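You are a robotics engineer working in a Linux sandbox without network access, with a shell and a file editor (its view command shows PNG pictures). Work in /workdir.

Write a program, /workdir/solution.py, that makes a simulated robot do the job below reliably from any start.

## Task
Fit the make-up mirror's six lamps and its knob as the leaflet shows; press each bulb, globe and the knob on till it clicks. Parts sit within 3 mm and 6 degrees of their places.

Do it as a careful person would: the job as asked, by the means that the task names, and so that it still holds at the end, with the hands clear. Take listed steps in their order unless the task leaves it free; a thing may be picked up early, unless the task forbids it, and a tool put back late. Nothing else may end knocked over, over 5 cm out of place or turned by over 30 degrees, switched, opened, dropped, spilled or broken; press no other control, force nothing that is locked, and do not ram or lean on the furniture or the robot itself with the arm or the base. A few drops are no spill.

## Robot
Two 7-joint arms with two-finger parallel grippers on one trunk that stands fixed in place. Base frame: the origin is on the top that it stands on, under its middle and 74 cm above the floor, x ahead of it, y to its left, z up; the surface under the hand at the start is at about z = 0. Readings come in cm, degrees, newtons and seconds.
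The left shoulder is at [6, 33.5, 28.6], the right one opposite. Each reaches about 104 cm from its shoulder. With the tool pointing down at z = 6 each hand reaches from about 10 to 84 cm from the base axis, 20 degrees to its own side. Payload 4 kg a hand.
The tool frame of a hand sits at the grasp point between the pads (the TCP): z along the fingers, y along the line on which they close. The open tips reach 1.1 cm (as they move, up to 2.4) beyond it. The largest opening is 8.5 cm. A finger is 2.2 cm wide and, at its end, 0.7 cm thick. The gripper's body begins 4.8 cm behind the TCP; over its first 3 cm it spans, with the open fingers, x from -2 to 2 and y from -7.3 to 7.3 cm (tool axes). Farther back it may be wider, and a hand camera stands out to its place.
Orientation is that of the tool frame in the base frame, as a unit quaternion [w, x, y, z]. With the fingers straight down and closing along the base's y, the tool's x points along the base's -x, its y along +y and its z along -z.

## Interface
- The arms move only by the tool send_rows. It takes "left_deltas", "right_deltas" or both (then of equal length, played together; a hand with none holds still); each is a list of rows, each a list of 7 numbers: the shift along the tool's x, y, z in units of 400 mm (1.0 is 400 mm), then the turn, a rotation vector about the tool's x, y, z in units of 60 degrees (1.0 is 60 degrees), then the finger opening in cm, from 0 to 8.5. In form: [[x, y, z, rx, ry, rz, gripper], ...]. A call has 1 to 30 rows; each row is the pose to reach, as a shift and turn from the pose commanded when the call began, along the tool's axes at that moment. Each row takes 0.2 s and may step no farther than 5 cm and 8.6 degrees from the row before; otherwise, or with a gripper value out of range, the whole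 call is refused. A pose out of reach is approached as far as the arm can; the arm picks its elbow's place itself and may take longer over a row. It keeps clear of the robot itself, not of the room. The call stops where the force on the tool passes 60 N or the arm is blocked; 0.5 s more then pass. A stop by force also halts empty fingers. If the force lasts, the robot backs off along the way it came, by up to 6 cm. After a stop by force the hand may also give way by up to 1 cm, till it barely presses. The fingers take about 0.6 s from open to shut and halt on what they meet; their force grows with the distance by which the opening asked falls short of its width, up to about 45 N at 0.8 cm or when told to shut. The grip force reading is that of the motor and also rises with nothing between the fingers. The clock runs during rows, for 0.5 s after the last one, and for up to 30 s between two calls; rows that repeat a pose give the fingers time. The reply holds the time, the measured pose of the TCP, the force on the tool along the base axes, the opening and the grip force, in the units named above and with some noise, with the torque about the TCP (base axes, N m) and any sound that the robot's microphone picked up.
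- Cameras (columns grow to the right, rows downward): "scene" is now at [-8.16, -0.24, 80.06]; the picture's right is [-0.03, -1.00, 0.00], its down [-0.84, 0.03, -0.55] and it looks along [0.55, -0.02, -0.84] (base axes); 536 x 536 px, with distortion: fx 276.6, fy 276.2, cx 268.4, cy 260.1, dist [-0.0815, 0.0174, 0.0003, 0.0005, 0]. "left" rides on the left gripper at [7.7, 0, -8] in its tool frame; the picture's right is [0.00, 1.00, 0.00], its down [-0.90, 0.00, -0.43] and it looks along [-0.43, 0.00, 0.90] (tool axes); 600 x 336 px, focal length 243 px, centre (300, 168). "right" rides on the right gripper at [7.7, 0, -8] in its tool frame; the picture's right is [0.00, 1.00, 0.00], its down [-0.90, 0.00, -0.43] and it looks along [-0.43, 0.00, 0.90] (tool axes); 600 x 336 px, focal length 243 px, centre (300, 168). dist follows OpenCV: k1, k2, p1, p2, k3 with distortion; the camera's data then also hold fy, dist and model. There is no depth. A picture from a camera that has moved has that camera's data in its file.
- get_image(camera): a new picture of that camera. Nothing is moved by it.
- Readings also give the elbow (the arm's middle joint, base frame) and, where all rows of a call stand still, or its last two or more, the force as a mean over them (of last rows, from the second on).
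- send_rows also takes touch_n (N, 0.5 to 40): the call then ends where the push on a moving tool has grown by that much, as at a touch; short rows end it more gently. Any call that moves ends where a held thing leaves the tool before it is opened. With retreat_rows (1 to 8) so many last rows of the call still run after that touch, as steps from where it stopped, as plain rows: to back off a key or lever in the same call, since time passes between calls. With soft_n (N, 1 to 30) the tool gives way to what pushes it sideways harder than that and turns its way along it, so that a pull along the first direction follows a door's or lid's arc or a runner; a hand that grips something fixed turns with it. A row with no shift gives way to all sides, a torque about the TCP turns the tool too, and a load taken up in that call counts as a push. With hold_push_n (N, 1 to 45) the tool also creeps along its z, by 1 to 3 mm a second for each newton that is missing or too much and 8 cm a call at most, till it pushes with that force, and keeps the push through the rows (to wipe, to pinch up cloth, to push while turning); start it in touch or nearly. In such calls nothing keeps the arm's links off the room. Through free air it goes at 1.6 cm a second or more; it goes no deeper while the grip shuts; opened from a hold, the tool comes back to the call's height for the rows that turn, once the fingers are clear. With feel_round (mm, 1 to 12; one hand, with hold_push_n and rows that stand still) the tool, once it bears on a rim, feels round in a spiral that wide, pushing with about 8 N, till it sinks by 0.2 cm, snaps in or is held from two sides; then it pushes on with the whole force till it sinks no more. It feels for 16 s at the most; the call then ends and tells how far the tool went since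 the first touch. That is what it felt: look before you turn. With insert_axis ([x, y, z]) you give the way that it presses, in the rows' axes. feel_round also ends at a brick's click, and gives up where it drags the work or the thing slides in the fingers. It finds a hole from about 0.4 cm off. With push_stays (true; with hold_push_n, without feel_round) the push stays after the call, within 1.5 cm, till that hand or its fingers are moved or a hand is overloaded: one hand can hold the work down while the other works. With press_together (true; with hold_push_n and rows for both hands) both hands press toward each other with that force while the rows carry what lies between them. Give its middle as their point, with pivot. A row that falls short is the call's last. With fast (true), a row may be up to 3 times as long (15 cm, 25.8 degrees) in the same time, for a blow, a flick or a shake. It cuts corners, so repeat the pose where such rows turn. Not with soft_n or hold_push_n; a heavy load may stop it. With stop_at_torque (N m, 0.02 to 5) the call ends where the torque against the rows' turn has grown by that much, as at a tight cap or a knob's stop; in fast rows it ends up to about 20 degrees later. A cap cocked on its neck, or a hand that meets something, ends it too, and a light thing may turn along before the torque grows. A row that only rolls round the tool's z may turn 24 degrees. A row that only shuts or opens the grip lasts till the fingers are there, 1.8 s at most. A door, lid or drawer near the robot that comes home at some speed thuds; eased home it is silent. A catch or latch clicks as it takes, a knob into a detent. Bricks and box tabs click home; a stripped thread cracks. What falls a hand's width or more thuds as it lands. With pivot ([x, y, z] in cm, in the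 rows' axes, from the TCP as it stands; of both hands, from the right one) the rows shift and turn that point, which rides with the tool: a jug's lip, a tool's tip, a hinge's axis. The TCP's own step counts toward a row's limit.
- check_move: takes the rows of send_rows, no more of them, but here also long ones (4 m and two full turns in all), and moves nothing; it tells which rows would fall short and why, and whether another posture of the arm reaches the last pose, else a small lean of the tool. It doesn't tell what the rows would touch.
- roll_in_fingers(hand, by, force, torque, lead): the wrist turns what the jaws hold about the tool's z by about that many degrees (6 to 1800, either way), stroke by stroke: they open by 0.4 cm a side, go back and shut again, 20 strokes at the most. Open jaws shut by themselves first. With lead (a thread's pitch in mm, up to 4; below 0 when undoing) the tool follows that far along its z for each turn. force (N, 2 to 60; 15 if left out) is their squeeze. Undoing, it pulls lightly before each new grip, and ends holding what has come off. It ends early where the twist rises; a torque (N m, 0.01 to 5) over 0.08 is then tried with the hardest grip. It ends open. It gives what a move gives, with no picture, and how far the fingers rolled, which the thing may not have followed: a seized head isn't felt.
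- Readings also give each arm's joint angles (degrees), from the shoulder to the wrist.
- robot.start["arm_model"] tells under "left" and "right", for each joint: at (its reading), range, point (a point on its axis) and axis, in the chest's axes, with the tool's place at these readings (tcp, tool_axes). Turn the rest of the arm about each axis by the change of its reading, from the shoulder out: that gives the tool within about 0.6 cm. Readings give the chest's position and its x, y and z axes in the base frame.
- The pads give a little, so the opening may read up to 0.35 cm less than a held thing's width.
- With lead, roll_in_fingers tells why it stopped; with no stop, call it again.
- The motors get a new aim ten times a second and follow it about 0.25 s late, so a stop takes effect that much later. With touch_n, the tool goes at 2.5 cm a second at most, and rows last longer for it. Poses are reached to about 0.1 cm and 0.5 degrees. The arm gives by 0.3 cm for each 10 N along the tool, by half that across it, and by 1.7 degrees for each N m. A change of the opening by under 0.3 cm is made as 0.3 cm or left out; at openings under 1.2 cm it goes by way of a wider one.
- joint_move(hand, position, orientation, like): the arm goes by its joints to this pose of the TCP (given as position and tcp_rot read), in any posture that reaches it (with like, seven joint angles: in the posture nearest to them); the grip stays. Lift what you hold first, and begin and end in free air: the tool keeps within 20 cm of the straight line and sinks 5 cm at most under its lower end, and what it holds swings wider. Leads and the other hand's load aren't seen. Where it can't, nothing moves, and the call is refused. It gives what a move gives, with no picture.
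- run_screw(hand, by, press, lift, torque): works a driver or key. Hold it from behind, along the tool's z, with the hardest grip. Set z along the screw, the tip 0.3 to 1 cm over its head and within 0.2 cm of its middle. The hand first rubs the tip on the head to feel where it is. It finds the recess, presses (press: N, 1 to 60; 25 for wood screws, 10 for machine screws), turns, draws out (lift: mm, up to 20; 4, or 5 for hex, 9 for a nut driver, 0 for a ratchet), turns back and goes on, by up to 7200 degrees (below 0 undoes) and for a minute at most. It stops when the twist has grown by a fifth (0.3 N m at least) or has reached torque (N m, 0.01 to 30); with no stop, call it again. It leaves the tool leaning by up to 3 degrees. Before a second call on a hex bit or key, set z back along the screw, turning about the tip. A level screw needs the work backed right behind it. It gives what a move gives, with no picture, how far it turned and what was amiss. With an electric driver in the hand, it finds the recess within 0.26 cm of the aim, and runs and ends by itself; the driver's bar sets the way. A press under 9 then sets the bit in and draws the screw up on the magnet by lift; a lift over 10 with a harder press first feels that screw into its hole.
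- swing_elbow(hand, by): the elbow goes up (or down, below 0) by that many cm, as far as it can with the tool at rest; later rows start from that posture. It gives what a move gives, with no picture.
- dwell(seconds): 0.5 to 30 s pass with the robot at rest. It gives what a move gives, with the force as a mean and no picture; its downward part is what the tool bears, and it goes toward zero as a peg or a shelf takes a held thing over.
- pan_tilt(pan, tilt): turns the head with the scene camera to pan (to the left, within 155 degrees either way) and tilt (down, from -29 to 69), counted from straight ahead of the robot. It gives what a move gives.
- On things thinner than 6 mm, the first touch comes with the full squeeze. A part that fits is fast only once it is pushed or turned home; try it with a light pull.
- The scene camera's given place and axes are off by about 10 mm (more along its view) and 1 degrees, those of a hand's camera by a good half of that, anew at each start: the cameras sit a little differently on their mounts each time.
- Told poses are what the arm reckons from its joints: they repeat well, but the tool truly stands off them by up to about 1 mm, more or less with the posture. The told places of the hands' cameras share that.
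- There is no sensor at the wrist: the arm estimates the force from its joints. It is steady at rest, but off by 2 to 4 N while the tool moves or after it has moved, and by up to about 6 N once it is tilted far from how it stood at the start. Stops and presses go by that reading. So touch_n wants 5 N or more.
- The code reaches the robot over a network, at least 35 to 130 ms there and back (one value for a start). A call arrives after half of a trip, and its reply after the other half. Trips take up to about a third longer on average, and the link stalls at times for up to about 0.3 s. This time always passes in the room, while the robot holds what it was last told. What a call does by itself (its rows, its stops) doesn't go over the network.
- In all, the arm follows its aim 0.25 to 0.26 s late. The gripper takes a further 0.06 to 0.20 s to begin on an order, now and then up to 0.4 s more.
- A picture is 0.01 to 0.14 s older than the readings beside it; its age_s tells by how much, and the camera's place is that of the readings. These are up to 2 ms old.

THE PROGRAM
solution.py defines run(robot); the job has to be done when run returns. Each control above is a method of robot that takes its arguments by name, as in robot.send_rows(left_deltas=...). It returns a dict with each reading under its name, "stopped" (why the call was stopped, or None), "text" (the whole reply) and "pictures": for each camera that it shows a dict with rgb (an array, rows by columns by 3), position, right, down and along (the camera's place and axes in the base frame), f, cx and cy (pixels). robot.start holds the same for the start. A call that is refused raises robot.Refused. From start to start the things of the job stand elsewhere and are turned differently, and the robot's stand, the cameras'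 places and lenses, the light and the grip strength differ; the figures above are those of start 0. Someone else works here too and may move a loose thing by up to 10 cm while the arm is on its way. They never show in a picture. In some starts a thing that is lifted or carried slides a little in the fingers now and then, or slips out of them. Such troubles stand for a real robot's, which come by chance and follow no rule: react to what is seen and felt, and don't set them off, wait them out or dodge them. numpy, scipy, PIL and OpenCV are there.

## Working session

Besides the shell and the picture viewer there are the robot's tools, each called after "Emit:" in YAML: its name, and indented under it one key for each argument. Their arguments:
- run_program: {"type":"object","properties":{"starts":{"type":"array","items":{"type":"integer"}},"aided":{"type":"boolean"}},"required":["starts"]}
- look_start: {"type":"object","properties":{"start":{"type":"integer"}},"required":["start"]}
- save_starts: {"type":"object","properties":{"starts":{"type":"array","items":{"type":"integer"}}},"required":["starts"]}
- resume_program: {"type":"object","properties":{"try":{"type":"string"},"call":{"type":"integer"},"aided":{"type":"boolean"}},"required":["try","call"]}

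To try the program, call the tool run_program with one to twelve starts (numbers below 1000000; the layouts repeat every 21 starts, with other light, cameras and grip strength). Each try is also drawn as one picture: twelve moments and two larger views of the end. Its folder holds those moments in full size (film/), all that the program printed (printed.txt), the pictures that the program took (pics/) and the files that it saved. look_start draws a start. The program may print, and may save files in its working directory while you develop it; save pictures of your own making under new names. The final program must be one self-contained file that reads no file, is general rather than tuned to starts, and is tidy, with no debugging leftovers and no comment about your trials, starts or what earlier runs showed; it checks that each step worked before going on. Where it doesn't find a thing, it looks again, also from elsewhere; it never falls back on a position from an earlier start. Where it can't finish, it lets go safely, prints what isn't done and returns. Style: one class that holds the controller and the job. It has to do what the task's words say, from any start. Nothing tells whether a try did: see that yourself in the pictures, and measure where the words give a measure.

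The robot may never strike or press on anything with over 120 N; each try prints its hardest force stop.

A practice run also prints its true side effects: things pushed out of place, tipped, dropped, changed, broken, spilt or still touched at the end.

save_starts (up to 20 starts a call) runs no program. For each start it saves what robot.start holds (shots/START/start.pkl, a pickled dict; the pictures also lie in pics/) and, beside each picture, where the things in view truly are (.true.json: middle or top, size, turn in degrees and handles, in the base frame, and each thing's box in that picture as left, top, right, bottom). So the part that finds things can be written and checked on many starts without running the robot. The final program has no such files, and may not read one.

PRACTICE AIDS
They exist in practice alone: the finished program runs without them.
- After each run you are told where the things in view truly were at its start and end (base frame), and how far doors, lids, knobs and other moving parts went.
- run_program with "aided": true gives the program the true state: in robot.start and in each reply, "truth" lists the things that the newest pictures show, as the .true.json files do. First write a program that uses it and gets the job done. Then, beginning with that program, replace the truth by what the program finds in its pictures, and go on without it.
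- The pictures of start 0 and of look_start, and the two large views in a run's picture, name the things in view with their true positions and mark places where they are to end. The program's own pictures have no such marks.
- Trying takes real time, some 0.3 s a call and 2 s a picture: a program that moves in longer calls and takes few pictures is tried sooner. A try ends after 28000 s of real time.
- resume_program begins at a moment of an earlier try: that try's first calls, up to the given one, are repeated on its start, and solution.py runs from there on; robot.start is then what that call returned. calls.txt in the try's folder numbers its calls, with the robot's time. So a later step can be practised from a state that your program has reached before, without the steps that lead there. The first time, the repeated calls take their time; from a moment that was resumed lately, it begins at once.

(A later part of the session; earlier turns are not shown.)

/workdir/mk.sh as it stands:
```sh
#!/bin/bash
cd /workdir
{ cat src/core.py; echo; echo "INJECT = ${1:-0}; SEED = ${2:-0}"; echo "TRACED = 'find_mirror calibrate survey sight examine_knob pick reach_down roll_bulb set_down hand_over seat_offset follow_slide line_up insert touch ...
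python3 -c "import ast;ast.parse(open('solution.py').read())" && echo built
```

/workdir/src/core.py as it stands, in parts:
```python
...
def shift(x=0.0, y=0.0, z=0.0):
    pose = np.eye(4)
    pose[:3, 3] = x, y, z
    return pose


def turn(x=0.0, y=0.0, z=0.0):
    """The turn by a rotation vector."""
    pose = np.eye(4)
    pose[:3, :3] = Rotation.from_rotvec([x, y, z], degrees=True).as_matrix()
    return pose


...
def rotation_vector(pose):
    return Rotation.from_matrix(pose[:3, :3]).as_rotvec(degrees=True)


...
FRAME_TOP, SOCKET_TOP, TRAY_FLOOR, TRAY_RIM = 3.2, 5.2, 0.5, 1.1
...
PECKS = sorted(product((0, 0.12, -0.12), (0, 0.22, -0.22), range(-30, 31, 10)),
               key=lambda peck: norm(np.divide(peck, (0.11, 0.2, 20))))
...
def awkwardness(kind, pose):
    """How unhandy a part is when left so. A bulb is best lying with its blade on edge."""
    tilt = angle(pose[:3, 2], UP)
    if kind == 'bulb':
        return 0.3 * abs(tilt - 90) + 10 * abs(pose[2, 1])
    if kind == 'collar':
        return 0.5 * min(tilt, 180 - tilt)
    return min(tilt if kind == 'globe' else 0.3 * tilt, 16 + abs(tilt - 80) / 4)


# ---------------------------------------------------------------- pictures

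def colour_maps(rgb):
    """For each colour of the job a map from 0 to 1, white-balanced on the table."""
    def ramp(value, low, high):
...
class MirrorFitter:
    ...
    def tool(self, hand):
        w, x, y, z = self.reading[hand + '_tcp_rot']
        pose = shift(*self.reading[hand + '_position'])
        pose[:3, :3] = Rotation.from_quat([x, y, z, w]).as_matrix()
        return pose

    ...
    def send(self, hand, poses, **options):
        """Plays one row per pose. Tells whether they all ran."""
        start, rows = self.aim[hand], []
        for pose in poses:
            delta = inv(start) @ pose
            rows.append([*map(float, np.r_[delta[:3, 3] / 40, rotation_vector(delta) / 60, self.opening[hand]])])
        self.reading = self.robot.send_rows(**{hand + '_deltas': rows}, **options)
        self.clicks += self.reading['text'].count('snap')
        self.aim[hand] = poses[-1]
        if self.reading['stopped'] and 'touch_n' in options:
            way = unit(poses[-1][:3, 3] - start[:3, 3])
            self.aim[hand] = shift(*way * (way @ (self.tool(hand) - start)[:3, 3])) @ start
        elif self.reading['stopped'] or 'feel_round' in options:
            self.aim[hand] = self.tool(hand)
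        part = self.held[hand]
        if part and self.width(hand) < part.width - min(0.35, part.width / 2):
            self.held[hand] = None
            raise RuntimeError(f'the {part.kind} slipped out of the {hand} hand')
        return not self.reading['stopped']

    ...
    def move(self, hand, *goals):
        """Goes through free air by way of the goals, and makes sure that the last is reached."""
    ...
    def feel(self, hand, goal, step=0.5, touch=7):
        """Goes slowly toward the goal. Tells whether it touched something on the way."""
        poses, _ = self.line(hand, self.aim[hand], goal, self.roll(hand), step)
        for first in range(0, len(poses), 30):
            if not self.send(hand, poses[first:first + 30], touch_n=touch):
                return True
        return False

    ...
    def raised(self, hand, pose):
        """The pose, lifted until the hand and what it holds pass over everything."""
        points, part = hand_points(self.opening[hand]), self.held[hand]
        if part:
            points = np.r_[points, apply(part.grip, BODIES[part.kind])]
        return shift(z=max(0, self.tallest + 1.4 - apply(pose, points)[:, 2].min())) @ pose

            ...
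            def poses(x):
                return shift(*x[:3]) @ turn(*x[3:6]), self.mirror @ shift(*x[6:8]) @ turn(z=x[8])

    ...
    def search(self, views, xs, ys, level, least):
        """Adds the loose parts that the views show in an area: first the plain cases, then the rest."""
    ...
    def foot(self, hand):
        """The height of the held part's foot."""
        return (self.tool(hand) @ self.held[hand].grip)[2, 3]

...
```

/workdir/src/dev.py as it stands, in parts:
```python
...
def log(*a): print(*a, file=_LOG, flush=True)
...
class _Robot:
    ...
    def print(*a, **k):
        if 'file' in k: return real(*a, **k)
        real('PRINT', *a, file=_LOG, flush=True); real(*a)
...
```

```bash
cd /workdir && sed -n 800,1200p src/core.py
```

```text
            part.pose = seen
            grasp = self.plan_grasp(hand, part) or grasp
            self.travel(hand, grasp.pose, grasp.opening)
            self.reach_down(hand, part, grasp)
            self.close_on(hand, part, grasp)
        except RuntimeError:
            self.failed.append(grasp.pose)
            raise
        if not stands(part.pose):
            self.leave_edge(hand)
        self.move(hand, self.raised(hand, self.aim[hand]))
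        return stands(part.pose) or grasp.width == BLADE_THICKNESS

    def reach_down(self, hand, part, grasp):
        """Lowers the open fingers beside the part, with a last look from just above it."""
        over = apply(part.pose, BODIES[part.kind])[:, 2].max() + 0.7 - apply(grasp.pose, UP * fingertip(grasp.width))[2]
        if self.feel(hand, shift(z=over) @ grasp.pose):
            raise RuntimeError(f'something is in the way of the {part.kind}')
        seen = self.sight(hand, part)
        if seen is None:
            raise RuntimeError(f'the {part.kind} is no longer under the hand')
        pose, part.pose = seen @ inv(part.pose) @ grasp.pose, seen
        self.move(hand, shift(z=over) @ pose)
        if self.feel(hand, pose, step=0.35) and self.aim[hand][2, 3] > pose[2, 3] + 0.2:
            raise RuntimeError(f'the fingers did not get down beside the {part.kind}')
        seen = self.sight(hand, part)
        if seen is not None and norm(middle(part.kind, seen) - middle(part.kind, part.pose)) > 0.5:
            raise RuntimeError(f'the {part.kind} has moved')

    def close_on(self, hand, part, grasp):
        """Shuts the fingers and checks by their width that they hold the part."""
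        pinch = grasp.width == BLADE_THICKNESS
        self.grip(hand, max(0, grasp.width - 0.9))
        for _ in range(6):
            if pinch and self.width(hand) > 0.8:
                self.roll_bulb(hand, part, grasp.opening)
        if abs(self.width(hand) - grasp.width + 0.03) > 0.25:
            self.grip(hand, grasp.opening)
            raise RuntimeError(f'the fingers did not close properly on the {part.kind}')
        part.width, part.grip = self.width(hand), inv(self.tool(hand)) @ part.pose
        if pinch:
            part.grip = shift(*part.grip[:3, 3]) @ turn(y=-90)
        part.grip[1, 3] -= middle(part.kind, part.grip)[1]
        self.parts = [other for other in self.parts if other is not part]
        self.held[hand] = part

    def roll_bulb(self, hand, part, opening):
        """Rolls a lying bulb by one stroke, where the fingers have met the edges of its blade."""
        start, foot, axis = self.aim[hand], part.pose[:3, 3], part.pose[:3, 2]
        back, forth = (shift(*foot + 0.25 * UP) @ turn(*axis * k) @ shift(*-foot) @ start for k in (-13, 13))
        self.grip(hand, opening)
        self.feel(hand, back)
        self.grip(hand, 0)
        if self.width(hand) > 0.8:
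            self.feel(hand, forth, touch=12)
            self.grip(hand, opening)
        self.feel(hand, start, touch=12)
        self.grip(hand, 0)

    def leave_edge(self, hand):
        """Carries a part away from the table's far edge as low as there is room, so that it can't fall off."""
        part, start = self.held[hand], self.aim[hand]
        inward = self.mirror[0, 3] + 5 - part.pose[0, 3]
        body = apply(start, np.r_[hand_points(part.width), apply(part.grip, BODIES[part.kind])])
        for rise, aside in product((1.2, 1.8, 2.6, 3.5), (0, 3, -3, 7, -7)) if inward < -2 else ():
            way = np.linspace([0, 0, rise], [inward, aside, rise], 20)
            if distance(body + way[:, None], self.obstacles()).min() > 0.55:
                self.move(hand, shift(*way[0]) @ start)
                return self.move(hand, shift(*way[-1]) @ start)

    def place_for(self, hand, poses, costs):
        """Of these poses for the held part, the one that suits the hand best, or None."""
        part = self.held[hand]
        best = self.choose(hand, [Record(pose=pose @ inv(part.grip), opening=part.width + 1.3, width=part.width,
                                         cost=cost) for pose, cost in zip(poses, costs)], self.obstacles())
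        return best and best.pose @ part.grip

    def set_down(self, hand, within=()):
        """Puts the held part on a free spot that the named hands reach too, as handily as the grip allows."""
        part = self.held[hand]
        spots = apply(self.mirror, lattice(range(-13, 7), [*range(-50, -21), *range(22, 51)], [0]))
        spots[:, 2] = self.floor(spots)
        strain = [sum(self.strain(arm, downward(*spot + 12 * UP, 180)) for arm in {hand, *within}) for spot in spots]
        ranks = (3 * np.clip(5.5 - distance(spots + 0.3 * UP, self.obstacles()[1:]), 0, None) + strain
                 + 0.03 * norm(spots - self.aim[hand][:3, 3], axis=1) + 2 * (spots[:, 2] == 0))
        poses, costs = [], []
        for best, yaw, pitch in product(np.argsort(ranks)[:90:30], range(0, 360, 30), range(-60, 61, 6)):
            tool = downward(0, 0, 0, yaw) @ turn(y=pitch)
            pose = tool @ part.grip
            tips = fingertip(part.width) * tool[2, 2] - 1.2 * abs(tool[2, 0])
            lowest = min(apply(pose, BODIES[part.kind])[:, 2].min(), tips)
            poses.append(shift(*spots[best] - [*middle(part.kind, pose)[:2], lowest]) @ pose)
            pinch = self.strain(hand, downward(*spots[best] + 3 * UP, heading(pose))) if part.kind == 'bulb' else 0
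            costs.append(ranks[best] + awkwardness(part.kind, pose) + 0.05 * abs(pitch) + min(pinch, 10))
        pose = self.place_for(hand, poses, costs)
        if pose is None:
            raise RuntimeError(f'there is no room to put the {part.kind} down')
        self.travel(hand, pose @ inv(part.grip))
        self.lower_and_leave(hand, pose @ inv(part.grip))
        self.unsure = list({*self.unsure, self.nearer(pose)})
        if part.kind == 'knob':
            self.knob_top = pose[:3, 2]

    def lower_and_leave(self, hand, pose):
        """Lowers the held part until it rests, at about this tool pose, and lets go of it."""
        if not self.feel(hand, shift(z=0.8) @ pose):
            self.feel(hand, shift(z=-0.3) @ pose, step=0.15, touch=5)
        self.let_go(hand)
        self.move(hand, self.raised(hand, self.aim[hand]))

    def hand_over(self, giver):
        """Passes a bulb that is pinched by its blade to the other hand, which takes it end on."""
        taker, part, side = OTHER[giver], self.held[giver], SIDE[giver]
        meeting = shift(44, self.mirror[1, 3] + 30 * side, 17) @ turn(x=45 * side) @ turn(z=-90 * side)
        bulb = max((meeting @ turn(z=roll) for roll in (0, 90, 180, 270)),
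                   key=lambda pose: (pose @ inv(part.grip))[:3, 2] @ meeting[:3, 0])
        self.travel(giver, bulb @ inv(part.grip))
        depth = KINDS['bulb'].waist - 1 + fingertip(1.5)
        take = min((meeting @ downward(0, 0, depth, yaw) for yaw in (90, -90)),
                   key=lambda pose: abs(self.posture(taker, pose)[2]))
        self.travel(taker, take @ shift(z=-10), 3.0)
        self.move(taker, take @ shift(z=-3.5))
        if not self.feel(taker, take):
            self.grip(taker, 0)
        if abs(self.width(taker) - 1.52) > 0.25:
            self.grip(taker, 3.0)
            self.move(taker, take @ shift(z=-10))
            raise RuntimeError('the taking hand missed the bulb')
        self.let_go(giver)
        part.width, part.grip = self.width(taker), inv(take) @ bulb
        self.held[taker] = part
        self.move(giver, self.aim[giver] @ shift(z=-7))
        self.park(giver)

    # ------------------------------------------------------------ fitting

    def foot(self, hand):
        """The height of the held part's foot."""
        return (self.tool(hand) @ self.held[hand].grip)[2, 3]

    def follow_slide(self, hand, view):
        """Corrects the grip where the view shows that the held part has slid in the fingers."""
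        part, way = self.held[hand], self.tool(hand)[:3, 2]
        shape, pose = STANDING[part.kind], self.tool(hand) @ part.grip
        offsets = np.outer(np.arange(-1.5, 0.7, 0.1), way)
        best = offsets[np.argmax(contrast([view], shape, pose, offsets, 0.15) - 0.05 * norm(offsets, axis=1))]
        seen, score = refine([view], shape, shift(*best) @ pose, np.r_[way, 0, 0, 0][None], 0.15)
        slide = (seen - pose)[:3, 3] @ way
        if score > 0.35 and abs(slide) > 0.3:
            if part.kind == 'bulb':
                raise RuntimeError('the bulb has shifted in the fingers and is taken anew')
            # To the camera, a slide toward the tips looks like one across the pads, which is likelier.
            part.grip = (shift(z=slide) if slide < 0 else shift(0.75 * slide)) @ part.grip

    def seat_offset(self, hand, kind, seat):
        """How far the seat is seen from where it was thought to be, or None where it isn't seen."""
        view = self.look(hand)
        self.follow_slide(hand, view)
        hide(view, apply(self.tool(hand) @ self.held[hand].grip, BODIES[kind]))
        if kind in ('collar', 'bulb'):
            offsets = on_level(view, find_slots(view), SOCKET_TOP) - apply(self.mirror, SOCKETS[seat] + UP * SOCKET_TOP)
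            offsets = offsets[norm(offsets, axis=1) < 0.9]
            return offsets[norm(offsets, axis=1).argmin()] if len(offsets) else None
        if kind == 'globe':
            pose, score = locate([view], STANDING['bulb'], [self.seat('bulb', seat)], 0.75, SLIDE)
            return (pose - self.seat('bulb', seat))[:3, 3] if score > 0.5 else None
        return np.zeros(3)

    def line_up(self, hand, kind, seat):
        """The pose in which the held part is home, from a fresh look at its seat."""
        spins = (0, 180) if kind == 'bulb' else range(0, 360, 15)
        for attempt in range(3):
            home = self.place_for(hand, [self.seat(kind, seat) @ turn(z=spin) for spin in spins], [0] * len(spins))
            if home is None:
                raise RuntimeError(f'the {hand} hand has no room at the seat of the {kind}')
            self.travel(hand, shift(z=3 + attempt) @ home @ inv(self.held[hand].grip) @ shift(-4 - attempt))
            offset = self.seat_offset(hand, kind, seat)
            if offset is not None:
                if norm(offset) > 0.25 and kind != 'globe':
                    self.mirror = shift(*offset) @ self.mirror
                return shift(*offset) @ home
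            if attempt == 1:
                self.find_mirror(hand)
        raise RuntimeError(f'the seat of the {kind} was not seen')

    def insert(self, hand, kind, seat):
        """Lowers the held part into its seat, feeling for the way in where it meets the rim."""
        spec, part = KINDS[kind], self.held[hand]
        inside, above = spec.entry - 0.45, shift(z=spec.entry - spec.home + 0.45)
        for pecks, spiral in ((9, 4), (31, 6)):
            home = self.line_up(hand, kind, seat)
            self.move(hand, self.raised(hand, home @ inv(part.grip)))
            if self.feel(hand, above @ home @ inv(part.grip)):
                continue
            for along, across, twist in PECKS[:pecks if kind == 'bulb' else 1]:
                pose = home @ shift(along, across) @ turn(z=twist) @ inv(part.grip)
                if along or across or twist:
                    self.move(hand, above @ pose)
                self.feel(hand, shift(z=-0.25) @ pose, step=0.15)
                if inside < self.foot(hand) < (spec.entry - 0.1 if kind == 'bulb' else np.inf):
                    self.feel(hand, shift(z=-0.25) @ pose, step=0.15, touch=12)
                if self.foot(hand) > inside and kind != 'bulb':
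                    self.send(hand, [self.aim[hand]] * 3, hold_push_n=10, feel_round=spiral,
                              insert_axis=(-pose[2, :3]).tolist())
                if self.foot(hand) < inside:
                    return
        raise RuntimeError(f'the {kind} would not go in')

    def touch_top(self, hand, kind, place, opening):
        """Sets the fingertips on a part that sits in its seat. Tells how far it stands proud."""
        spec = KINDS[kind]
        pose = shift(*place[:2], spec.home + spec.height + fingertip(opening)) @ self.level(hand)
        self.move(hand, shift(z=max(0, pose[2, 3] + 1.8 - self.aim[hand][2, 3])) @ self.aim[hand], shift(z=1.8) @ pose)
        self.grip(hand, opening)
        if not self.feel(hand, shift(z=0.6) @ pose, touch=6) and not self.feel(hand, shift(z=-0.7) @ pose, 0.15, 5):
            raise RuntimeError(f'the {kind} is not in its seat')
        return self.tool(hand)[2, 3] - pose[2, 3]

    def level(self, hand):
        """The hand's turn about the vertical, with the fingers straight down."""
        return downward(0, 0, 0, np.degrees(np.arctan2(-self.aim[hand][0, 1], self.aim[hand][1, 1])))

    def press(self, hand, limit):
        """Pushes straight down, harder step by step, until there is a click or the force is reached."""
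        contact, rest, clicks = self.tool(hand), self.force(hand), self.clicks
        inward = unit((self.shoulder(hand) - contact[:3, 3])[:2])
        for _ in range(10):
            push = self.force(hand) - rest
            if self.clicks > clicks or push[2] > limit:
                break
            drift = (self.tool(hand) - contact)[:2, 3] - 0.015 * push[:2]
            if not self.send(hand, [shift(*0.1 * inward - 0.7 * drift, -0.45) @ self.aim[hand]] * 2):
                break
        self.move(hand, shift(z=2) @ contact)

    def fit(self, hand, kind, seat):
        """Brings the held part into its seat and presses it home; takes it out again if it won't go."""
        part, clicks = self.held[hand], self.clicks
        try:
            self.insert(hand, kind, seat)
            place = (self.tool(hand) @ part.grip)[:3, 3]
            self.let_go(hand)
        except RuntimeError:
            # A part that slips out right over its seat may well have fallen into it.
            place = self.seat(kind, seat)[:3, 3]
            if self.held[hand] or norm(apply(self.tool(hand), part.grip[:3, 3])[:2] - place[:2]) > 1.2:
                raise
        for _ in range(4):
            proud = self.touch_top(hand, kind, place, 3.1 if kind == 'collar' else 0)
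            if kind != 'collar' and self.clicks == clicks:
                self.press(hand, 10 if proud > 0.6 else 47)
            elif proud > 0.3:
                self.press(hand, 10)
            if proud < 0.3 if kind == 'collar' else self.clicks > clicks:
                self.fitted[kind].add(seat)
                return self.move(hand, self.raised(hand, self.aim[hand]))
        part.pose, part.shape = shift(z=proud) @ self.seat(kind, seat), STANDING[kind]
        grasp = self.plan_grasp(hand, part)
        if grasp:
            self.pick(hand, part, grasp)
        raise RuntimeError(f'the {kind} did not go home')

    # ------------------------------------------------------------ the job

    def open_seats(self, kind):
        """The seats that are ready for such a part and still lack it."""
        ready = {'collar': range(6), 'bulb': self.fitted['collar'], 'globe': self.fitted['bulb'], 'knob': [0]}[kind]
        return [seat for seat in ready if seat not in self.fitted[kind]]

    def route(self, part, seat):
        """The cost of bringing a part to a seat, 500 or more if no hand can, and the hand to pick it up."""
        def effort(hand, point):
            beyond = max(0, -SIDE[hand] * (point[1] - self.mirror[1, 3]))
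            if beyond and point[0] < self.mirror[0, 3] - 14:
                return 500
            return min(10 * self.strain(hand, downward(max(point[0], 38), point[1], 15, 180)), 500) + 0.2 * beyond

        start, goal = part.pose[:3, 3], self.seat(part.kind, seat)[:3, 3]
        passed = part.kind == 'bulb' and not stands(part.pose)
        return min((effort(hand, start) + effort(OTHER[hand] if passed else hand, goal), hand) for hand in SIDE)

    def next_move(self, kind):
        """Shares the parts out among the seats, and fits one of them or makes it easier to take."""
        seats = self.open_seats(kind)
        parts = self.loose(kind)[:len(seats)]
        routes = [[self.route(part, seat) for seat in seats] for part in parts]
        costs = [[cost + 0.002 * norm((part.pose - self.seat(kind, seat))[:2, 3]) ** 2
                  for seat, (cost, _) in zip(seats, row)] for part, row in zip(parts, routes)]
        pairs = [(parts[i], seats[j], *routes[i][j]) for i, j in zip(*linear_sum_assignment(costs))]
        pairs.sort(key=lambda pair: (pair[2] < 8, self.parked(pair[3]), -pair[2]))
        plans = []
        for part, seat, cost, hand in pairs:
            hand = hand if cost < 500 else self.nearer(part.pose)
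            grasp = self.plan_grasp(hand, part)
            if grasp:
                plans.append((grasp.cost + 8 * (cost >= 500), hand, part, grasp, seat if cost < 500 else None))
                if plans[-1][0] < 8:
                    break
        if not plans:
            return self.make_room(pairs[0][0])
        _, hand, part, grasp, seat = min(plans, key=lambda plan: plan[0])
        if not self.pick(hand, part, grasp) or seat is None:
            return self.set_down(hand, SIDE if seat is None else ())
        if not stands(part.pose):
            self.hand_over(hand)
            hand = OTHER[hand]
        self.fit(hand, kind, seat)

    def make_room(self, part):
        """Moves a part that cannot be taken as planned, or else one of its neighbours, to a free spot."""
        hand = self.nearer(part.pose)
        for thing in sorted(self.parts, key=lambda thing: norm((thing.pose - part.pose)[:3, 3]))[:4]:
            grasp = self.plan_grasp(hand, thing)
            if grasp:
                self.pick(hand, thing, grasp)
                return self.set_down(hand)
        raise RuntimeError(f'there is no room to take the {part.kind}')

    def clear_hands(self):
        """Puts down what a hand holds and parks both."""
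        for hand in sorted(SIDE, key=lambda hand: self.held[hand] is not None):
            if self.held[hand]:
                self.set_down(hand)
            self.park(hand)

    def fit_all(self, kind):
        """Fits the parts of one kind. After any trouble the hands are cleared and the table is surveyed anew."""
        spec, searches = KINDS[kind], 0
        self.tallest = max(self.tallest, spec.home + spec.height)
        for _ in range(spec.count + 18):
            if not self.open_seats(kind) or searches > 2:
                return
            try:
                if self.unsure:
                    self.clear_hands()
                    self.take_stock()
                if self.loose(kind):
                    self.next_move(kind)
                else:
                    self.unsure, searches = list(SIDE), searches + 1
            except (RuntimeError, self.robot.Refused) as trouble:
                print('trying again:', trouble)
                self.unsure = list(SIDE)

    def finish(self):
        """Leaves the hands empty and clear, and tells what is and isn't done."""
        try:
            self.clear_hands()
        except (RuntimeError, self.robot.Refused) as trouble:
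            print('while clearing the hands:', trouble)
            for hand in SIDE:
                if self.held[hand]:
                    self.lower_and_leave(hand, shift(z=-self.foot(hand)) @ self.aim[hand])
        missing = {kind: spec.count - len(self.fitted[kind]) for kind, spec in KINDS.items()}
        undone = ', '.join(f'{count} x {kind}' for kind, count in missing.items() if count)
        print(f'not fitted: {undone}' if undone else 'all six lamps and the knob are fitted')

    def run(self):
        try:
            self.clear_hands()
            self.find_mirror('right')
            for hand in ('right', 'left'):
                self.park(OTHER[hand])
                self.calibrate(hand)
            for kind in KINDS:
                self.fit_all(kind)
        except (RuntimeError, self.robot.Refused) as trouble:
            print('giving up:', trouble)
        self.finish()


def run(robot):
    MirrorFitter(robot).run()
```

```bash
cd /workdir && cat src/dev.py && cat /tmp/k8.py && ls runs/024_start103 && sed -n 1,60p runs/024_start103/log.txt
```

```text
# ================================================================ development wrapper
import pickle, time, traceback, functools
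np.set_printoptions(precision=2, suppress=True, linewidth=250)
_LOG = open('log.txt', 'w')
_DATA = []
def log(*a): print(*a, file=_LOG, flush=True)
def _mid(kind, pose): return apply(pose, UP * KINDS[kind].height / 2)
def _desc(p): return '%s%s(%.1f,%.1f,%.1f)%.2f' % (p.kind, '' if stands(p.pose) else '/%.0f' % angle(p.pose[:3, 2], UP), *_mid(p.kind, p.pose), p.score)
def _true(reply, kind, c):
    L = [t for t in (reply.get('truth') or []) if kind in t['name']]
    if not L: return ''
    t = min(L, key=lambda t: norm(np.array(t['centre']) - c))
    return 'TRUE-est %s tilt %s yaw %s' % (np.array(t['centre']) - c, t.get('tilt'), t.get('yaw'))
class _Robot:
    def __init__(s, robot):
        s.r = robot; s.start = robot.start; s.Refused = robot.Refused; s.n = 0; s.m = None; s.last = robot.start; s.pics = 0
        s.rng = np.random.default_rng(int(abs(sum(robot.start['left_position']) * 1e4 + sum(robot.start['right_position']) * 100)) + SEED)
        s.plan = {k: (s.rng.integers(1, KINDS[k].count + 1), s.rng.choice([1, 2, 2, 2, 2, 3])) for k in s.rng.choice(list(KINDS), INJECT, replace=False)}
        s.picks = {k: 0 for k in KINDS}; s.cur = None; s.moves = 0; log('PLAN', s.plan)
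    def inject(s, k):
        h = 'left' if 'left_deltas' in k else 'right'; part = s.m.held[h]; rows = k[h + '_deltas']
        if not part or len(k) > 1: return
        if part is not s.cur: s.cur = part; s.picks[part.kind] += 1; s.moves = 0
        if norm(rows[-1][:6]) < 1e-6: return
        s.moves += 1
        if s.plan.get(part.kind) != (s.picks[part.kind], s.moves): return
        i = s.rng.integers(0, len(rows)); rows = (rows + rows[-1:] * 4)[:i + 4]
        k[h + '_deltas'] = rows[:i] + [r[:6] + [part.width + 1.2] for r in rows[i:]]
        return h
    def __getattr__(s, name):
        def call(**k):
            s.n += 1
            drop = INJECT and name == 'send_rows' and s.inject(k)
            try:
                r = getattr(s.r, name)(**k)
                if drop:
                    s.n += 1; h = drop; w = s.m.opening[h]
                    r = dict(s.r.send_rows(**{h + '_deltas': [[0, 0, 0, 0, 0, 0, w]] * 5})); r['stopped'] = 'INJECTED DROP'; log('INJECTED DROP', h)
            except s.Refused as e:
                log('#%d REFUSED' % s.n, name, e); raise
            s.last = r
            say = ' | '.join(l for l in r.get('text', '').split('\n') if l and not l.startswith(('left_', 'right_', 'chest', 'head', 't:', 'left joints', 'right joints', 'truth')))
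            say = say.replace("the force on the tool changed by as much as was asked; the commanded pose now lies on the row's line, as far along as the tool got", 'TOUCH')[:300]
            if name == 'get_image':
                s.pics += 1; h = k['camera']; m = s.m
                if h in SIDE:
                    p = dict(r['pictures'][h]); p.pop('rgb'); part = m.held[h]
                    _DATA.append(dict(n=s.n, k=s.pics, hand=h, pic=p, tool=m.tool(h), width=m.width(h), mount=m.mount[h].copy(), truth=r.get('truth'), stack=list(_STACK),
                                      held=part and (part.kind, part.grip.copy()), mirror=m.mirror))
                    log('  #%d pic %d' % (s.n, s.pics), h, *(('HELD', part.kind, 'tool x', m.tool(h)[:3, 0], _true(r, part.kind, _mid(part.kind, m.tool(h) @ part.grip))) if part else ()))
            else:
                h = k.get('hand') or ('left' if 'left_deltas' in k else 'right')
                w, x, y, z = r[h + '_tcp_rot']; R = Rotation.from_quat([x, y, z, w])
                e = ''
                if name == 'send_rows':
                    row = np.array(k[h + '_deltas'][-1]); G = s.m.aim[h] @ shift(*row[:3] * 40) @ turn(*row[3:6] * 60)
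                    e = 'n%d err %s %s' % (len(k[h + '_deltas']), np.array(r[h + '_position']) - G[:3, 3], np.round((R * Rotation.from_matrix(G[:3, :3]).inv()).as_rotvec(degrees=True), 1))
                log('  #%d %.1f' % (s.n, r['t']), name if name != 'send_rows' else '', h[0], np.array(r[h + '_position']), e, 'F', np.round(r[h + '_wrist_force']).astype(int), 'w', r[h + '_gripper_width'],
                    'j', np.round(r[h + '_joint angles']).astype(int)[[2, 5, 6]], {a: b for a, b in k.items() if 'deltas' not in a} or '', say)
            return r
        return call
_STACK = []
def _trace(name):
    f = getattr(MirrorFitter, name)
    @functools.wraps(f)
    def g(self, *a, **k):
        def show(x):
            if isinstance(x, Record): return _desc(x) if hasattr(x, 'kind') else 'grasp(%s open %.1f tilt %.0f cost %.1f)' % (x.pose[:3, 3], x.opening, np.degrees(np.arccos(min(1, -x.pose[2, 2]))), x.cost) if hasattr(x, 'opening') else ''
            if isinstance(x, np.ndarray): return str(x[:3, 3] if x.shape == (4, 4) else x)
            if isinstance(x, tuple): return ' '.join(map(show, x))
            return '%.2f' % x if isinstance(x, float) else str(x)
        log('>' * (len(_STACK) + 1), name, *map(show, a)); _STACK.append(name)
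        if name == 'follow_slide': g0 = self.held[a[0]].grip.copy()
        try: r = f(self, *a, **k)
        except Exception as e:
            log('!!', name, repr(e)); raise
        finally: _STACK.pop()
        if name == 'survey': log('   parts', len(self.parts), *map(_desc, self.parts), '\n   trays', *[show(t) for t in self.trays.values()], 'leaflet', *[show(t) for t in self.leaflet.values()])
        elif name == 'calibrate': log('   mount', self.mount[a[0]][:3, 3], rotation_vector(self.mount[a[0]]), 'mirror', self.mirror[:2, 3], rotation_vector(self.mirror)[2].round(2))
        elif name == 'examine_knob': log('   = knob', _desc(a[1]), 'heading %.0f' % heading(a[1].pose), _true(self.robot.last, 'knob', _mid('knob', a[1].pose)))
        elif name == 'sight' and r is None: log('   = NOT SEEN')
        elif name == 'follow_slide':
            if norm(g0 - self.held[a[0]].grip) > 1e-6: log('   = SLID', (self.held[a[0]].grip - g0)[:3, 3])
        elif name == 'sight': log('   = moved', (r - a[1].pose)[:2, 3], 'turned %.1f' % norm(rotation_vector(r @ inv(a[1].pose))), _true(self.robot.last, a[1].kind, _mid(a[1].kind, r)))
        elif r is not None: log('   =', name, show(r))
        return r
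    setattr(MirrorFitter, name, g)
for _n in TRACED:
    if hasattr(MirrorFitter, _n): _trace(_n)
def run(robot):
    global print
    real = print
    def print(*a, **k):
        if 'file' in k: return real(*a, **k)
        real('PRINT', *a, file=_LOG, flush=True); real(*a)
    r = _Robot(robot); m = r.m = MirrorFitter(r)
    try: m.run()
    except Exception:
        log(traceback.format_exc()); real(traceback.format_exc()[-400:])
    pickle.dump(_DATA, open('data.pkl', 'wb'))
    real('t', m.reading['t'], 'calls', r.n, 'clicks', m.clicks)
import sys,re; sys.path.insert(0,'/workdir/src')
from rv import *
ims=[];lab=[]
for d in sorted(glob.glob('runs/024_start*')):
    r=Run(os.path.basename(d)); m=r.fitter(); L=open(d+'/log.txt').read().split('\n'); ho=False
    for n,l in enumerate(L):
        if l.startswith('> hand_over'): ho=True
        if l.startswith('> pick'): ho=False
        if ho and 'HELD bulb' in l:
            ho=False; k=int(l.split()[2]); e=r.D[k]; v=r.view(k,m); pose=e['tool']@e['held'][1]; way=e['tool'][:3,2]
            off=np.outer(np.arange(-1.5,.7,.1),way); shape=STANDING['bulb']
            best=off[np.argmax(contrast([v],shape,pose,off,.15)-.05*norm(off,axis=1))]
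            seen,sc=refine([v],shape,shift(*best)@pose,np.r_[way,0,0,0][None],.15)
            ims.append(overlay(v,TOPPLED['bulb'],pose,2,(40,50),project(v,apply(pose,[0,0,2]))))
            lab.append('%s:%d w%.2f\nsl %.2f sc %.2f%s'%(d[-3:],k,e['width'],(seen-pose)[:3,3]@way,sc,' X' if '!!' in L[n+2] else ''))
sheet(ims,'/workdir/v/s.png',10,1,lab)
calls.txt
data.pkl
film
film.png
log.txt
pics
printed.txt
solution.py
PLAN {}
> clear_hands
  #1 3.4  l [43.96 48.02 23.98] n14 err [-0.04  0.02 -0.02] [-0.1  0.2  0.1] F [ 0  0 -2] w 8.52 j [ -8  64 109]  
  #2 6.9  r [ 44.02 -47.97  23.97] n14 err [ 0.02  0.03 -0.03] [0.2 0.1 0.1] F [-1  2  0] w 8.52 j [-57  69  87]  
  #3 9.1 swing_elbow r [ 44.01 -47.97  23.98]  F [-1  0  0] w 8.52 j [-17  64 106] {'hand': 'right', 'by': 25} right hand out of reach, approached as far as the arm can: row 1
> find_mirror right
  #4 13.0  r [44.06  0.   27.93] n15 err [ 0.06  0.   -0.07] [-0.2 -0.1 -0.1] F [-2 -1 -1] w 8.52 j [ 28  66 -37]  
  #5 pic 1 right
> calibrate right
  #6 15.7  r [ 47.03 -13.61  22.  ] n6 err [0.03 0.11 0.  ] [ 0.  -0.2 -0. ] F [-2 -1  1] w 8.52 j [ 28  64 -13]  
  #7 pic 2 right
  #8 19.5  r [ 47.   -13.67  14.06] n14 err [-0.    0.05  0.06] [ 0.1  0.1 -0.1] F [0 0 1] w 8.52 j [ 48  58 -86]  
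  #9 pic 3 right
  #10 23.2  r [ 43.05 -19.67  11.99] n14 err [ 0.02  0.07 -0.01] [ 0.1  0.  -0. ] F [0 1 0] w 8.52 j [23 43 -4]  
  #11 pic 4 right
  #12 27.6  r [ 47.03 -22.79  12.  ] n14 err [-0.01 -0.07  0.  ] [-0.2  0.1 -0.2] F [-2 -1  1] w 8.52 j [-1 45 75]  
  #13 pic 5 right
  #14 30.6  r [ 47.   -19.78  23.93] n6 err [-0.03 -0.06 -0.07] [-0.2  0.2 -0.1] F [ 0  0 -1] w 8.52 j [-1 66 72]  
  #15 pic 6 right
   mount [ 0.14 -0.01 -0.7 ] [-0.22  0.04  0.08] mirror [46.97 -6.02] 0.01
  #16 34.3  r [ 44.11 -47.96  23.93] n10 err [ 0.11  0.04 -0.07] [-0.1  0.1  0.2] F [-1 -1 -1] w 8.52 j [  7  64 114]  
> calibrate left
  #17 38.5  l [47.04  2.05 22.04] n14 err [0.07 0.07 0.04] [-0.   0.1 -0.1] F [-1  0  0] w 8.52 j [ 38  72 -19]  
  #18 pic 7 left
  #19 42.2  l [46.92  2.   13.96] n14 err [-0.05  0.02 -0.04] [ 0.2  0.  -0. ] F [1 1 0] w 8.52 j [ 57  68 -94]  
  #20 pic 8 left
  #21 46.6  l [42.89  7.9  11.92] n14 err [-0.08 -0.08 -0.08] [-0.1 -0.1  0.1] F [ 2 -1 -1] w 8.52 j [ 35  50 -11]  
  #22 pic 9 left
  #23 50.2  l [46.97 10.95 12.03] n14 err [-0.   -0.03  0.03] [ 0.2  0.  -0. ] F [1 0 0] w 8.52 j [10 49 68]  
  #24 pic 10 left
  #25 52.3  l [46.95  7.99 24.02] n6 err [-0.02  0.01  0.02] [ 0.1 -0.1  0.1] F [ 1  0 -1] w 8.52 j [11 69 63]  
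  #26 pic 11 left
   mount [ 0.57 -0.23 -2.11] [-0.27 -0.41 -0.21] mirror [47.26 -6.03] 0.29
> clear_hands
  #27 55.9  l [44.   48.02 23.88] n13 err [-0.    0.02 -0.12] [-0.1 -0.1  0. ] F [ 1 -1  0] w 8.52 j [ 22  64 119]  
> survey right
  #28 57.4  r [ 43.54 -55.    23.96] n4 err [ 0.03  0.05 -0.04] [ 0.2 -0.   0.2] F [-2  0  0] w 8.52 j [ 10  74 134]  
  #29 pic 12 right
  #30 59.9  r [ 43.43 -44.18  23.98] n5 err [-0.02 -0.13 -0.02] [ 0.1 -0.1  0.1] F [-2  0  0] w 8.52 j [  6  68 120]  
  #31 pic 13 right
  #32 61.8  r [ 43.43 -33.07  23.93] n5 err [ 0.04 -0.02 -0.07] [-0.1 -0.   0.1] F [-1 -1  0] w 8.52 j [  1  64 104]  
  #33 pic 14 right
  #34 63.6  r [ 39.41 -26.11  23.96] n5 err [ 0.05 -0.04 -0.04] [-0.  -0.1  0.1] F [ 0 -1  0] w 8.52 j [-3 60 93]  
  #35 pic 15 right
   parts 9 bulb(51.5,-31.3,2.5)0.99 collar(51.5,-37.4,1.0)0.99 bulb(44.0,-31.3,2.5)0.97 collar(44.0,-37.5,1.0)0.97 globe(43.9,-44.9,3.2)0.94 globe(51.4,-44.9,3.2)0.94 globe(36.4,-44.9,3.2)0.92 bulb(36.5,-31.3,2.5)0.90 collar(36.5,-37.4,1.0)0.84 
   trays [ 47.02 -38.41   0.  ] leaflet [ 26.72 -18.6    0.  ]
> survey left
  #36 71.6  r [ 43.98 -47.89  24.  ] n8 err [-0.02  0.11 -0.  ] [ 0.   0.2 -0.1] F [ 0  0 -1] w 8.52 j [  8  64 114]  
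  #37 73.1  l [42.95 42.91 23.97] n4 err [-0.05 -0.04 -0.03] [ 0.  -0.2  0.1] F [ 1  1 -1] w 8.52 j [ 19  68 122]  
  #38 pic 16 left
  #39 75.6  l [43.15 32.04 23.97] n5 err [ 0.09  0.09 -0.03] [-0.1 -0.1  0.2] F [ 2  0 -1] w 8.52 j [ 16  64 106]  
  #40 pic 17 left
  #41 77.5  l [43.07 20.92 24.  ] n5 err [-0.05 -0.03  0.  ] [ 0.1  0.  -0.2] F [ 1  0 -1] w 8.52 j [10 61 88]  
  #42 pic 18 left
  #43 79.2  l [39.13 13.96 24.04] n5 err [-0.02  0.03  0.04] [-0.1  0.  -0.2] F [ 0  1 -1] w 8.52 j [ 5 58 75]  
  #44 pic 19 left
   parts 19 bulb(51.5,-31.3,2.5)0.99 collar(51.5,-37.4,1.0)0.99 bulb(44.0,-31.3,2.5)0.97 collar(44.0,-37.5,1.0)0.97 globe(43.9,-44.9,3.2)0.94 globe(51.4,-44.9,3.2)0.94 globe(36.4,-44.9,3.2)0.92 bulb(36.5,-31.3,2.5)0.90 collar(36.5,-37.4,1.0)0.84 globe(44.1,32.9,3.2)0.88 globe(44.3,40.5,2.7)0.84 globe(36.7,32.8,3.2)0.83 collar(44.3,25.4,1.0)0.83 bulb/90(42.2,21.9,1.3)0.81 collar(56.2,41.4,0.1)0.78 collar(36.8,25.3,1.0)0.77 bulb/90(57.2,17.7,1.3)0.75 knob(57.1,24.4,1.4)0.73 bulb/98(23.7,27.7,0.4)0.68 
   trays [ 47.02 -38.41   0.  ] [47.34 26.44  0.  ] leaflet [ 26.72 -18.6    0.  ] [25.8  13.34  0.  ]
> pick left collar(44.3,25.4,1.0)0.83 grasp([44.29 25.42  2.89] open 5.8 tilt 0 cost 0.1)
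  #45 89.4  l [44.26 25.37  9.28] n7 err [-0.03 -0.05  0.04] [-0.1  0.1  0.1] F [ 2 -1 -1] w 5.85 j [11 37 88]  
```

```bash
cd /workdir && cat > /tmp/p1.py <<'E'
import sys,re,glob,os
for run in sys.argv[1:]:
  for d in sorted(glob.glob('runs/%s_start*'%run)):
    L=open(d+'/log.txt').read().split('\n'); ho=False; ins=False; zs=[]; rolls=0
    for n,l in enumerate(L):
        if l.startswith('> hand_over'): ho=True
        if l.startswith('> pick'): ho=False; rolls=0
        if 'roll_bulb' in l and l.startswith('>'): rolls+=1
        if ho and l.startswith('>> insert'): ins=True; zs=[]; pic=''
        if ins and 'HELD bulb' in l: pic+=' '+l.split()[2]
        if ins and "'touch_n'" in l:
            z=float(re.search(r'\[\s*(\S+)\s+(\S+)\s+(\S+?)\s*\]',l).group(3)); zs.append('%.2f%s'%(z,'' if 'TOUCH' in l else '-'))
        if ins and (l.startswith('>> touch_top') or l.startswith('!! insert')):
            ins=False; print(d[-3:],pic,'rolls',rolls,len(zs),' '.join(zs[:5]),'...',zs[-1:] ,l[:60] if '!!' in l else '')
E
python3 /tmp/p1.py 024; python3 /tmp/k8.py
```

```text
100  63 rolls 0 2 9.82- 8.77 ... ['8.77'] 
100  74 rolls 0 2 9.97- 8.86- ... ['8.86-'] 
101  59 rolls 0 2 9.90- 8.70- ... ['8.70-'] 
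101  63 rolls 0 2 9.86- 8.71- ... ['8.71-'] 
101  74 rolls 0 2 9.88- 8.63 ... ['8.63'] 
102  81 rolls 0 0  ... [] !! insert RuntimeError('the bulb has shifted in the fingers 
102  93 rolls 1 2 9.86- 8.49- ... ['8.49-'] 
102  97 rolls 0 2 9.90- 8.75 ... ['8.75'] 
102  108 rolls 0 2 9.83- 8.72 ... ['8.72'] 
103  59 rolls 0 2 9.94- 8.65- ... ['8.65-'] 
103  63 rolls 2 16 9.89- 9.08 9.08 9.12 9.12 ... ['8.34-'] 
103  74 rolls 0 0  ... [] !! insert RuntimeError('the bulb has shifted in the fingers 
103  86 rolls 1 2 9.90- 8.99 ... ['8.99'] 
104  59 rolls 0 2 9.89- 8.88 ... ['8.88'] 
104  63 rolls 0 2 9.97- 8.75 ... ['8.75'] 
104  74 rolls 0 2 9.95- 8.66- ... ['8.66-'] 
105  59 rolls 0 2 9.90- 8.70- ... ['8.70-'] 
105  70 rolls 0 2 9.87- 8.77 ... ['8.77'] 
105  81 rolls 0 2 9.86- 8.70 ... ['8.70'] 
106  59 rolls 0 2 9.90- 8.66- ... ['8.66-'] 
106  80 rolls 0 2 9.92- 8.77 ... ['8.77'] 
106  91 rolls 0 2 9.87- 8.67 ... ['8.67'] 
107  93 rolls 0 0  ... [] !! insert RuntimeError('the bulb has shifted in the fingers 
107  105 rolls 2 0  ... [] !! insert RuntimeError('the bulb has shifted in the fingers 
107  117 rolls 1 2 9.85- 8.72 ... ['8.72'] 
107  139 rolls 0 2 9.87- 8.75 ... ['8.75'] 
108  59 rolls 0 2 9.90- 8.67 ... ['8.67'] 
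108  63 rolls 0 2 9.86- 8.72 ... ['8.72'] 
108  74 rolls 0 2 9.89- 8.74 ... ['8.74'] 
109  59 rolls 0 2 9.92- 8.70 ... ['8.70'] 
109  63 rolls 0 3 9.95- 9.32 8.78- ... ['8.78-'] 
109  74 75 rolls 0 72 9.87- 9.33 9.33 9.37 9.21 ... ['9.32'] !! insert RuntimeError('the bulb would not go in')
109  87 rolls 0 6 9.94- 9.54 9.56 9.44 9.58 ... ['8.81'] 
110  76 rolls 0 2 9.88- 8.72- ... ['8.72-'] 
110  87 rolls 0 2 9.89- 8.75- ... ['8.75-'] 
110  98 rolls 0 2 9.79- 8.85 ... ['8.85'] 
111  59 rolls 0 2 9.86- 8.75 ... ['8.75'] 
111  76 rolls 0 7 9.86- 9.39 9.48 9.59 9.59 ... ['8.83'] 
```

View /workdir/v/s.png

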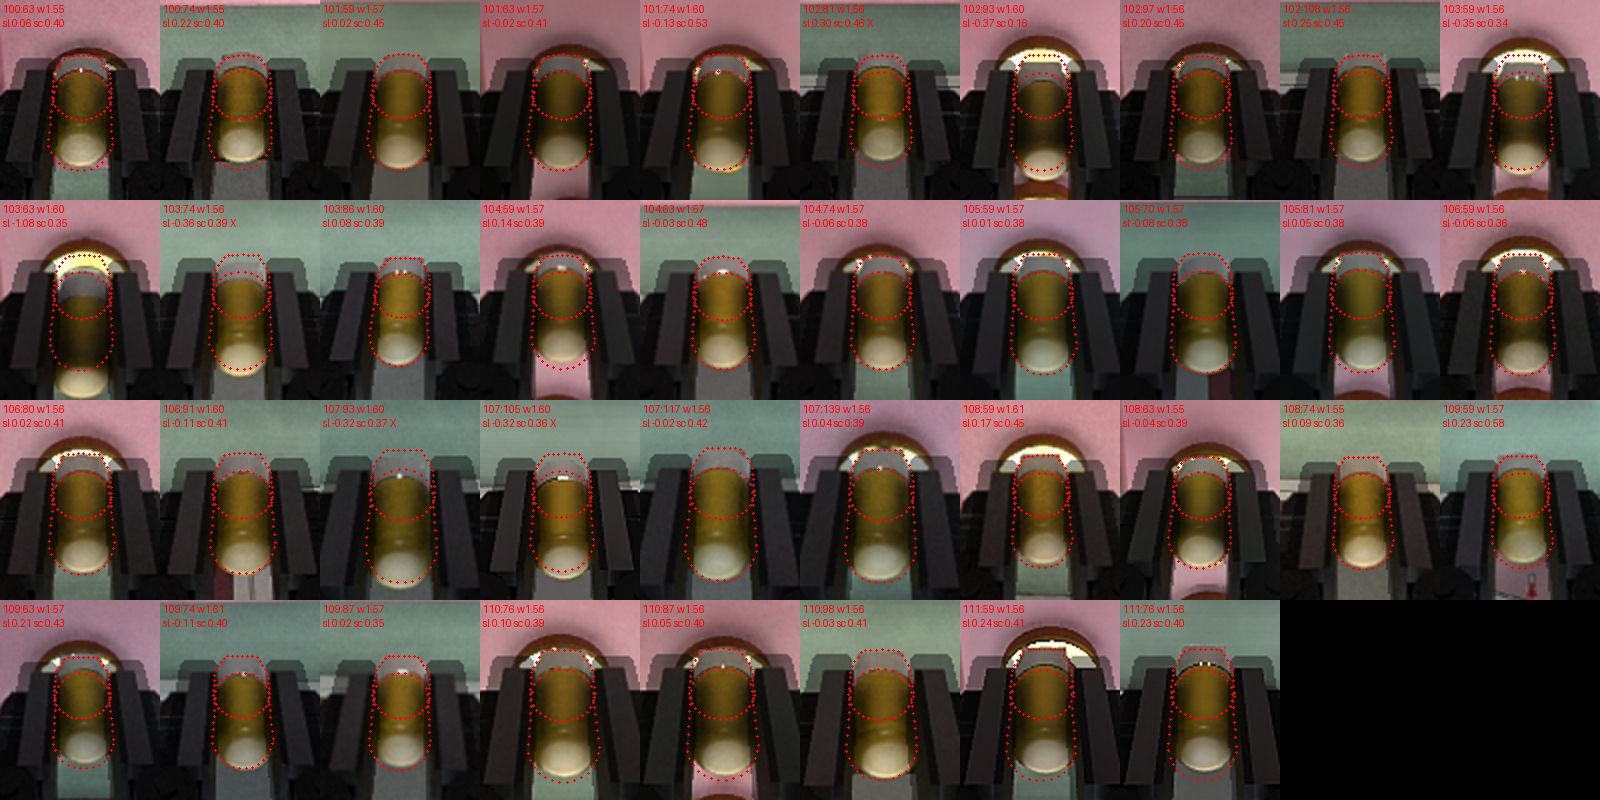

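```bash
cd /workdir && cp src/core.py src/core_v4.py && python3 - <<'E'
s=open('src/core.py').read()
a="""        if self.reading['stopped'] and 'touch_n' in options:
"""
b="""        if self.reading['stopped'] and 'touch_n' in options and norm(rotation_vector(inv(start) @ poses[-1])) < 2:
"""
assert a in s; s=s.replace(a,b)
a="""        if score > 0.35 and abs(slide) > 0.3:
            if part.kind == 'bulb':
                raise RuntimeError('the bulb has shifted in the fingers and is taken anew')
            # To the camera"""
b="""        if part.kind == 'bulb':
            if score > 0.3 and abs(slide) > 0.6:
                raise RuntimeError('the bulb has shifted in the fingers and is taken anew')
        elif score > 0.35 and abs(slide) > 0.3:
            # To the camera"""
assert a in s; s=s.replace(a,b)
a="""    def insert(self, hand, kind, seat):
"""
b="""    def gauge(self, hand, home):
        \"\"\"Sets a bulb on its socket, beside the slot, to learn how far it sticks out of the fingers.\"\"\"
        part = self.held[hand]
        pose = home @ shift(y=0.6) @ inv(part.grip)
        self.move(hand, self.raised(hand, pose))
        if not self.feel(hand, shift(z=1.5) @ pose) and not self.feel(hand, pose, step=0.15):
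            raise RuntimeError('the bulb did not meet its socket')
        part.grip = inv(self.tool(hand)) @ shift(z=SOCKET_TOP - self.foot(hand)) @ self.tool(hand) @ part.grip
        self.move(hand, shift(z=0.6) @ self.aim[hand])

    def insert(self, hand, kind, seat):
"""
assert a in s; s=s.replace(a,b)
a="""            self.move(hand, self.raised(hand, home @ inv(part.grip)))
            if self.feel(hand, above @ home @ inv(part.grip)):
                continue
            for along, across, twist in PECKS[:pecks if kind == 'bulb' else 1]:
                pose = home @ shift(along, across) @ turn(z=twist) @ inv(part.grip)
                if along or across or twist:
                    self.move(hand, above @ pose)
"""
b="""            if kind == 'bulb':
                self.gauge(hand, home)
            else:
                self.move(hand, self.raised(hand, home @ inv(part.grip)))
                if self.feel(hand, above @ home @ inv(part.grip)):
                    continue
            for along, across, twist in PECKS[:pecks if kind == 'bulb' else 1]:
                pose = home @ shift(along, across) @ turn(z=twist) @ inv(part.grip)
                if kind == 'bulb':
                    self.move(hand, above @ pose)
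"""
assert a in s; s=s.replace(a,b)
open('src/core.py','w').write(s)
E
sed -i 's/line_up insert/line_up gauge insert/' mk.sh && ./mk.sh && grep -n "def insert" -A32 src/core.py
```

```text
built
996:    def insert(self, hand, kind, seat):
997-        """Lowers the held part into its seat, feeling for the way in where it meets the rim."""
998-        spec, part = KINDS[kind], self.held[hand]
999-        inside, above = spec.entry - 0.45, shift(z=spec.entry - spec.home + 0.45)
1000-        for pecks, spiral in ((9, 4), (31, 6)):
1001-            home = self.line_up(hand, kind, seat)
1002-            if kind == 'bulb':
1003-                self.gauge(hand, home)
1004-            else:
1005-                self.move(hand, self.raised(hand, home @ inv(part.grip)))
1006-                if self.feel(hand, above @ home @ inv(part.grip)):
1007-                    continue
1008-            for along, across, twist in PECKS[:pecks if kind == 'bulb' else 1]:
1009-                pose = home @ shift(along, across) @ turn(z=twist) @ inv(part.grip)
1010-                if kind == 'bulb':
1011-                    self.move(hand, above @ pose)
1012-                self.feel(hand, shift(z=-0.25) @ pose, step=0.15)
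1013-                if inside < self.foot(hand) < (spec.entry - 0.1 if kind == 'bulb' else np.inf):
1014-                    self.feel(hand, shift(z=-0.25) @ pose, step=0.15, touch=12)
1015-                if self.foot(hand) > inside and kind != 'bulb':
1016-                    self.send(hand, [self.aim[hand]] * 3, hold_push_n=10, feel_round=spiral,
1017-                              insert_axis=(-pose[2, :3]).tolist())
1018-                if self.foot(hand) < inside:
1019-                    return
1020-        raise RuntimeError(f'the {kind} would not go in')
1021-
1022-    def touch_top(self, hand, kind, place, opening):
1023-        """Sets the fingertips on a part that sits in its seat. Tells how far it stands proud."""
1024-        spec = KINDS[kind]
1025-        pose = shift(*place[:2], spec.home + spec.height + fingertip(opening)) @ self.level(hand)
1026-        self.move(hand, shift(z=max(0, pose[2, 3] + 1.8 - self.aim[hand][2, 3])) @ self.aim[hand], shift(z=1.8) @ pose)
1027-        self.grip(hand, opening)
1028-        if not self.feel(hand, shift(z=0.6) @ pose, touch=6) and not self.feel(hand, shift(z=-0.7) @ pose, 0.15, 5):
```

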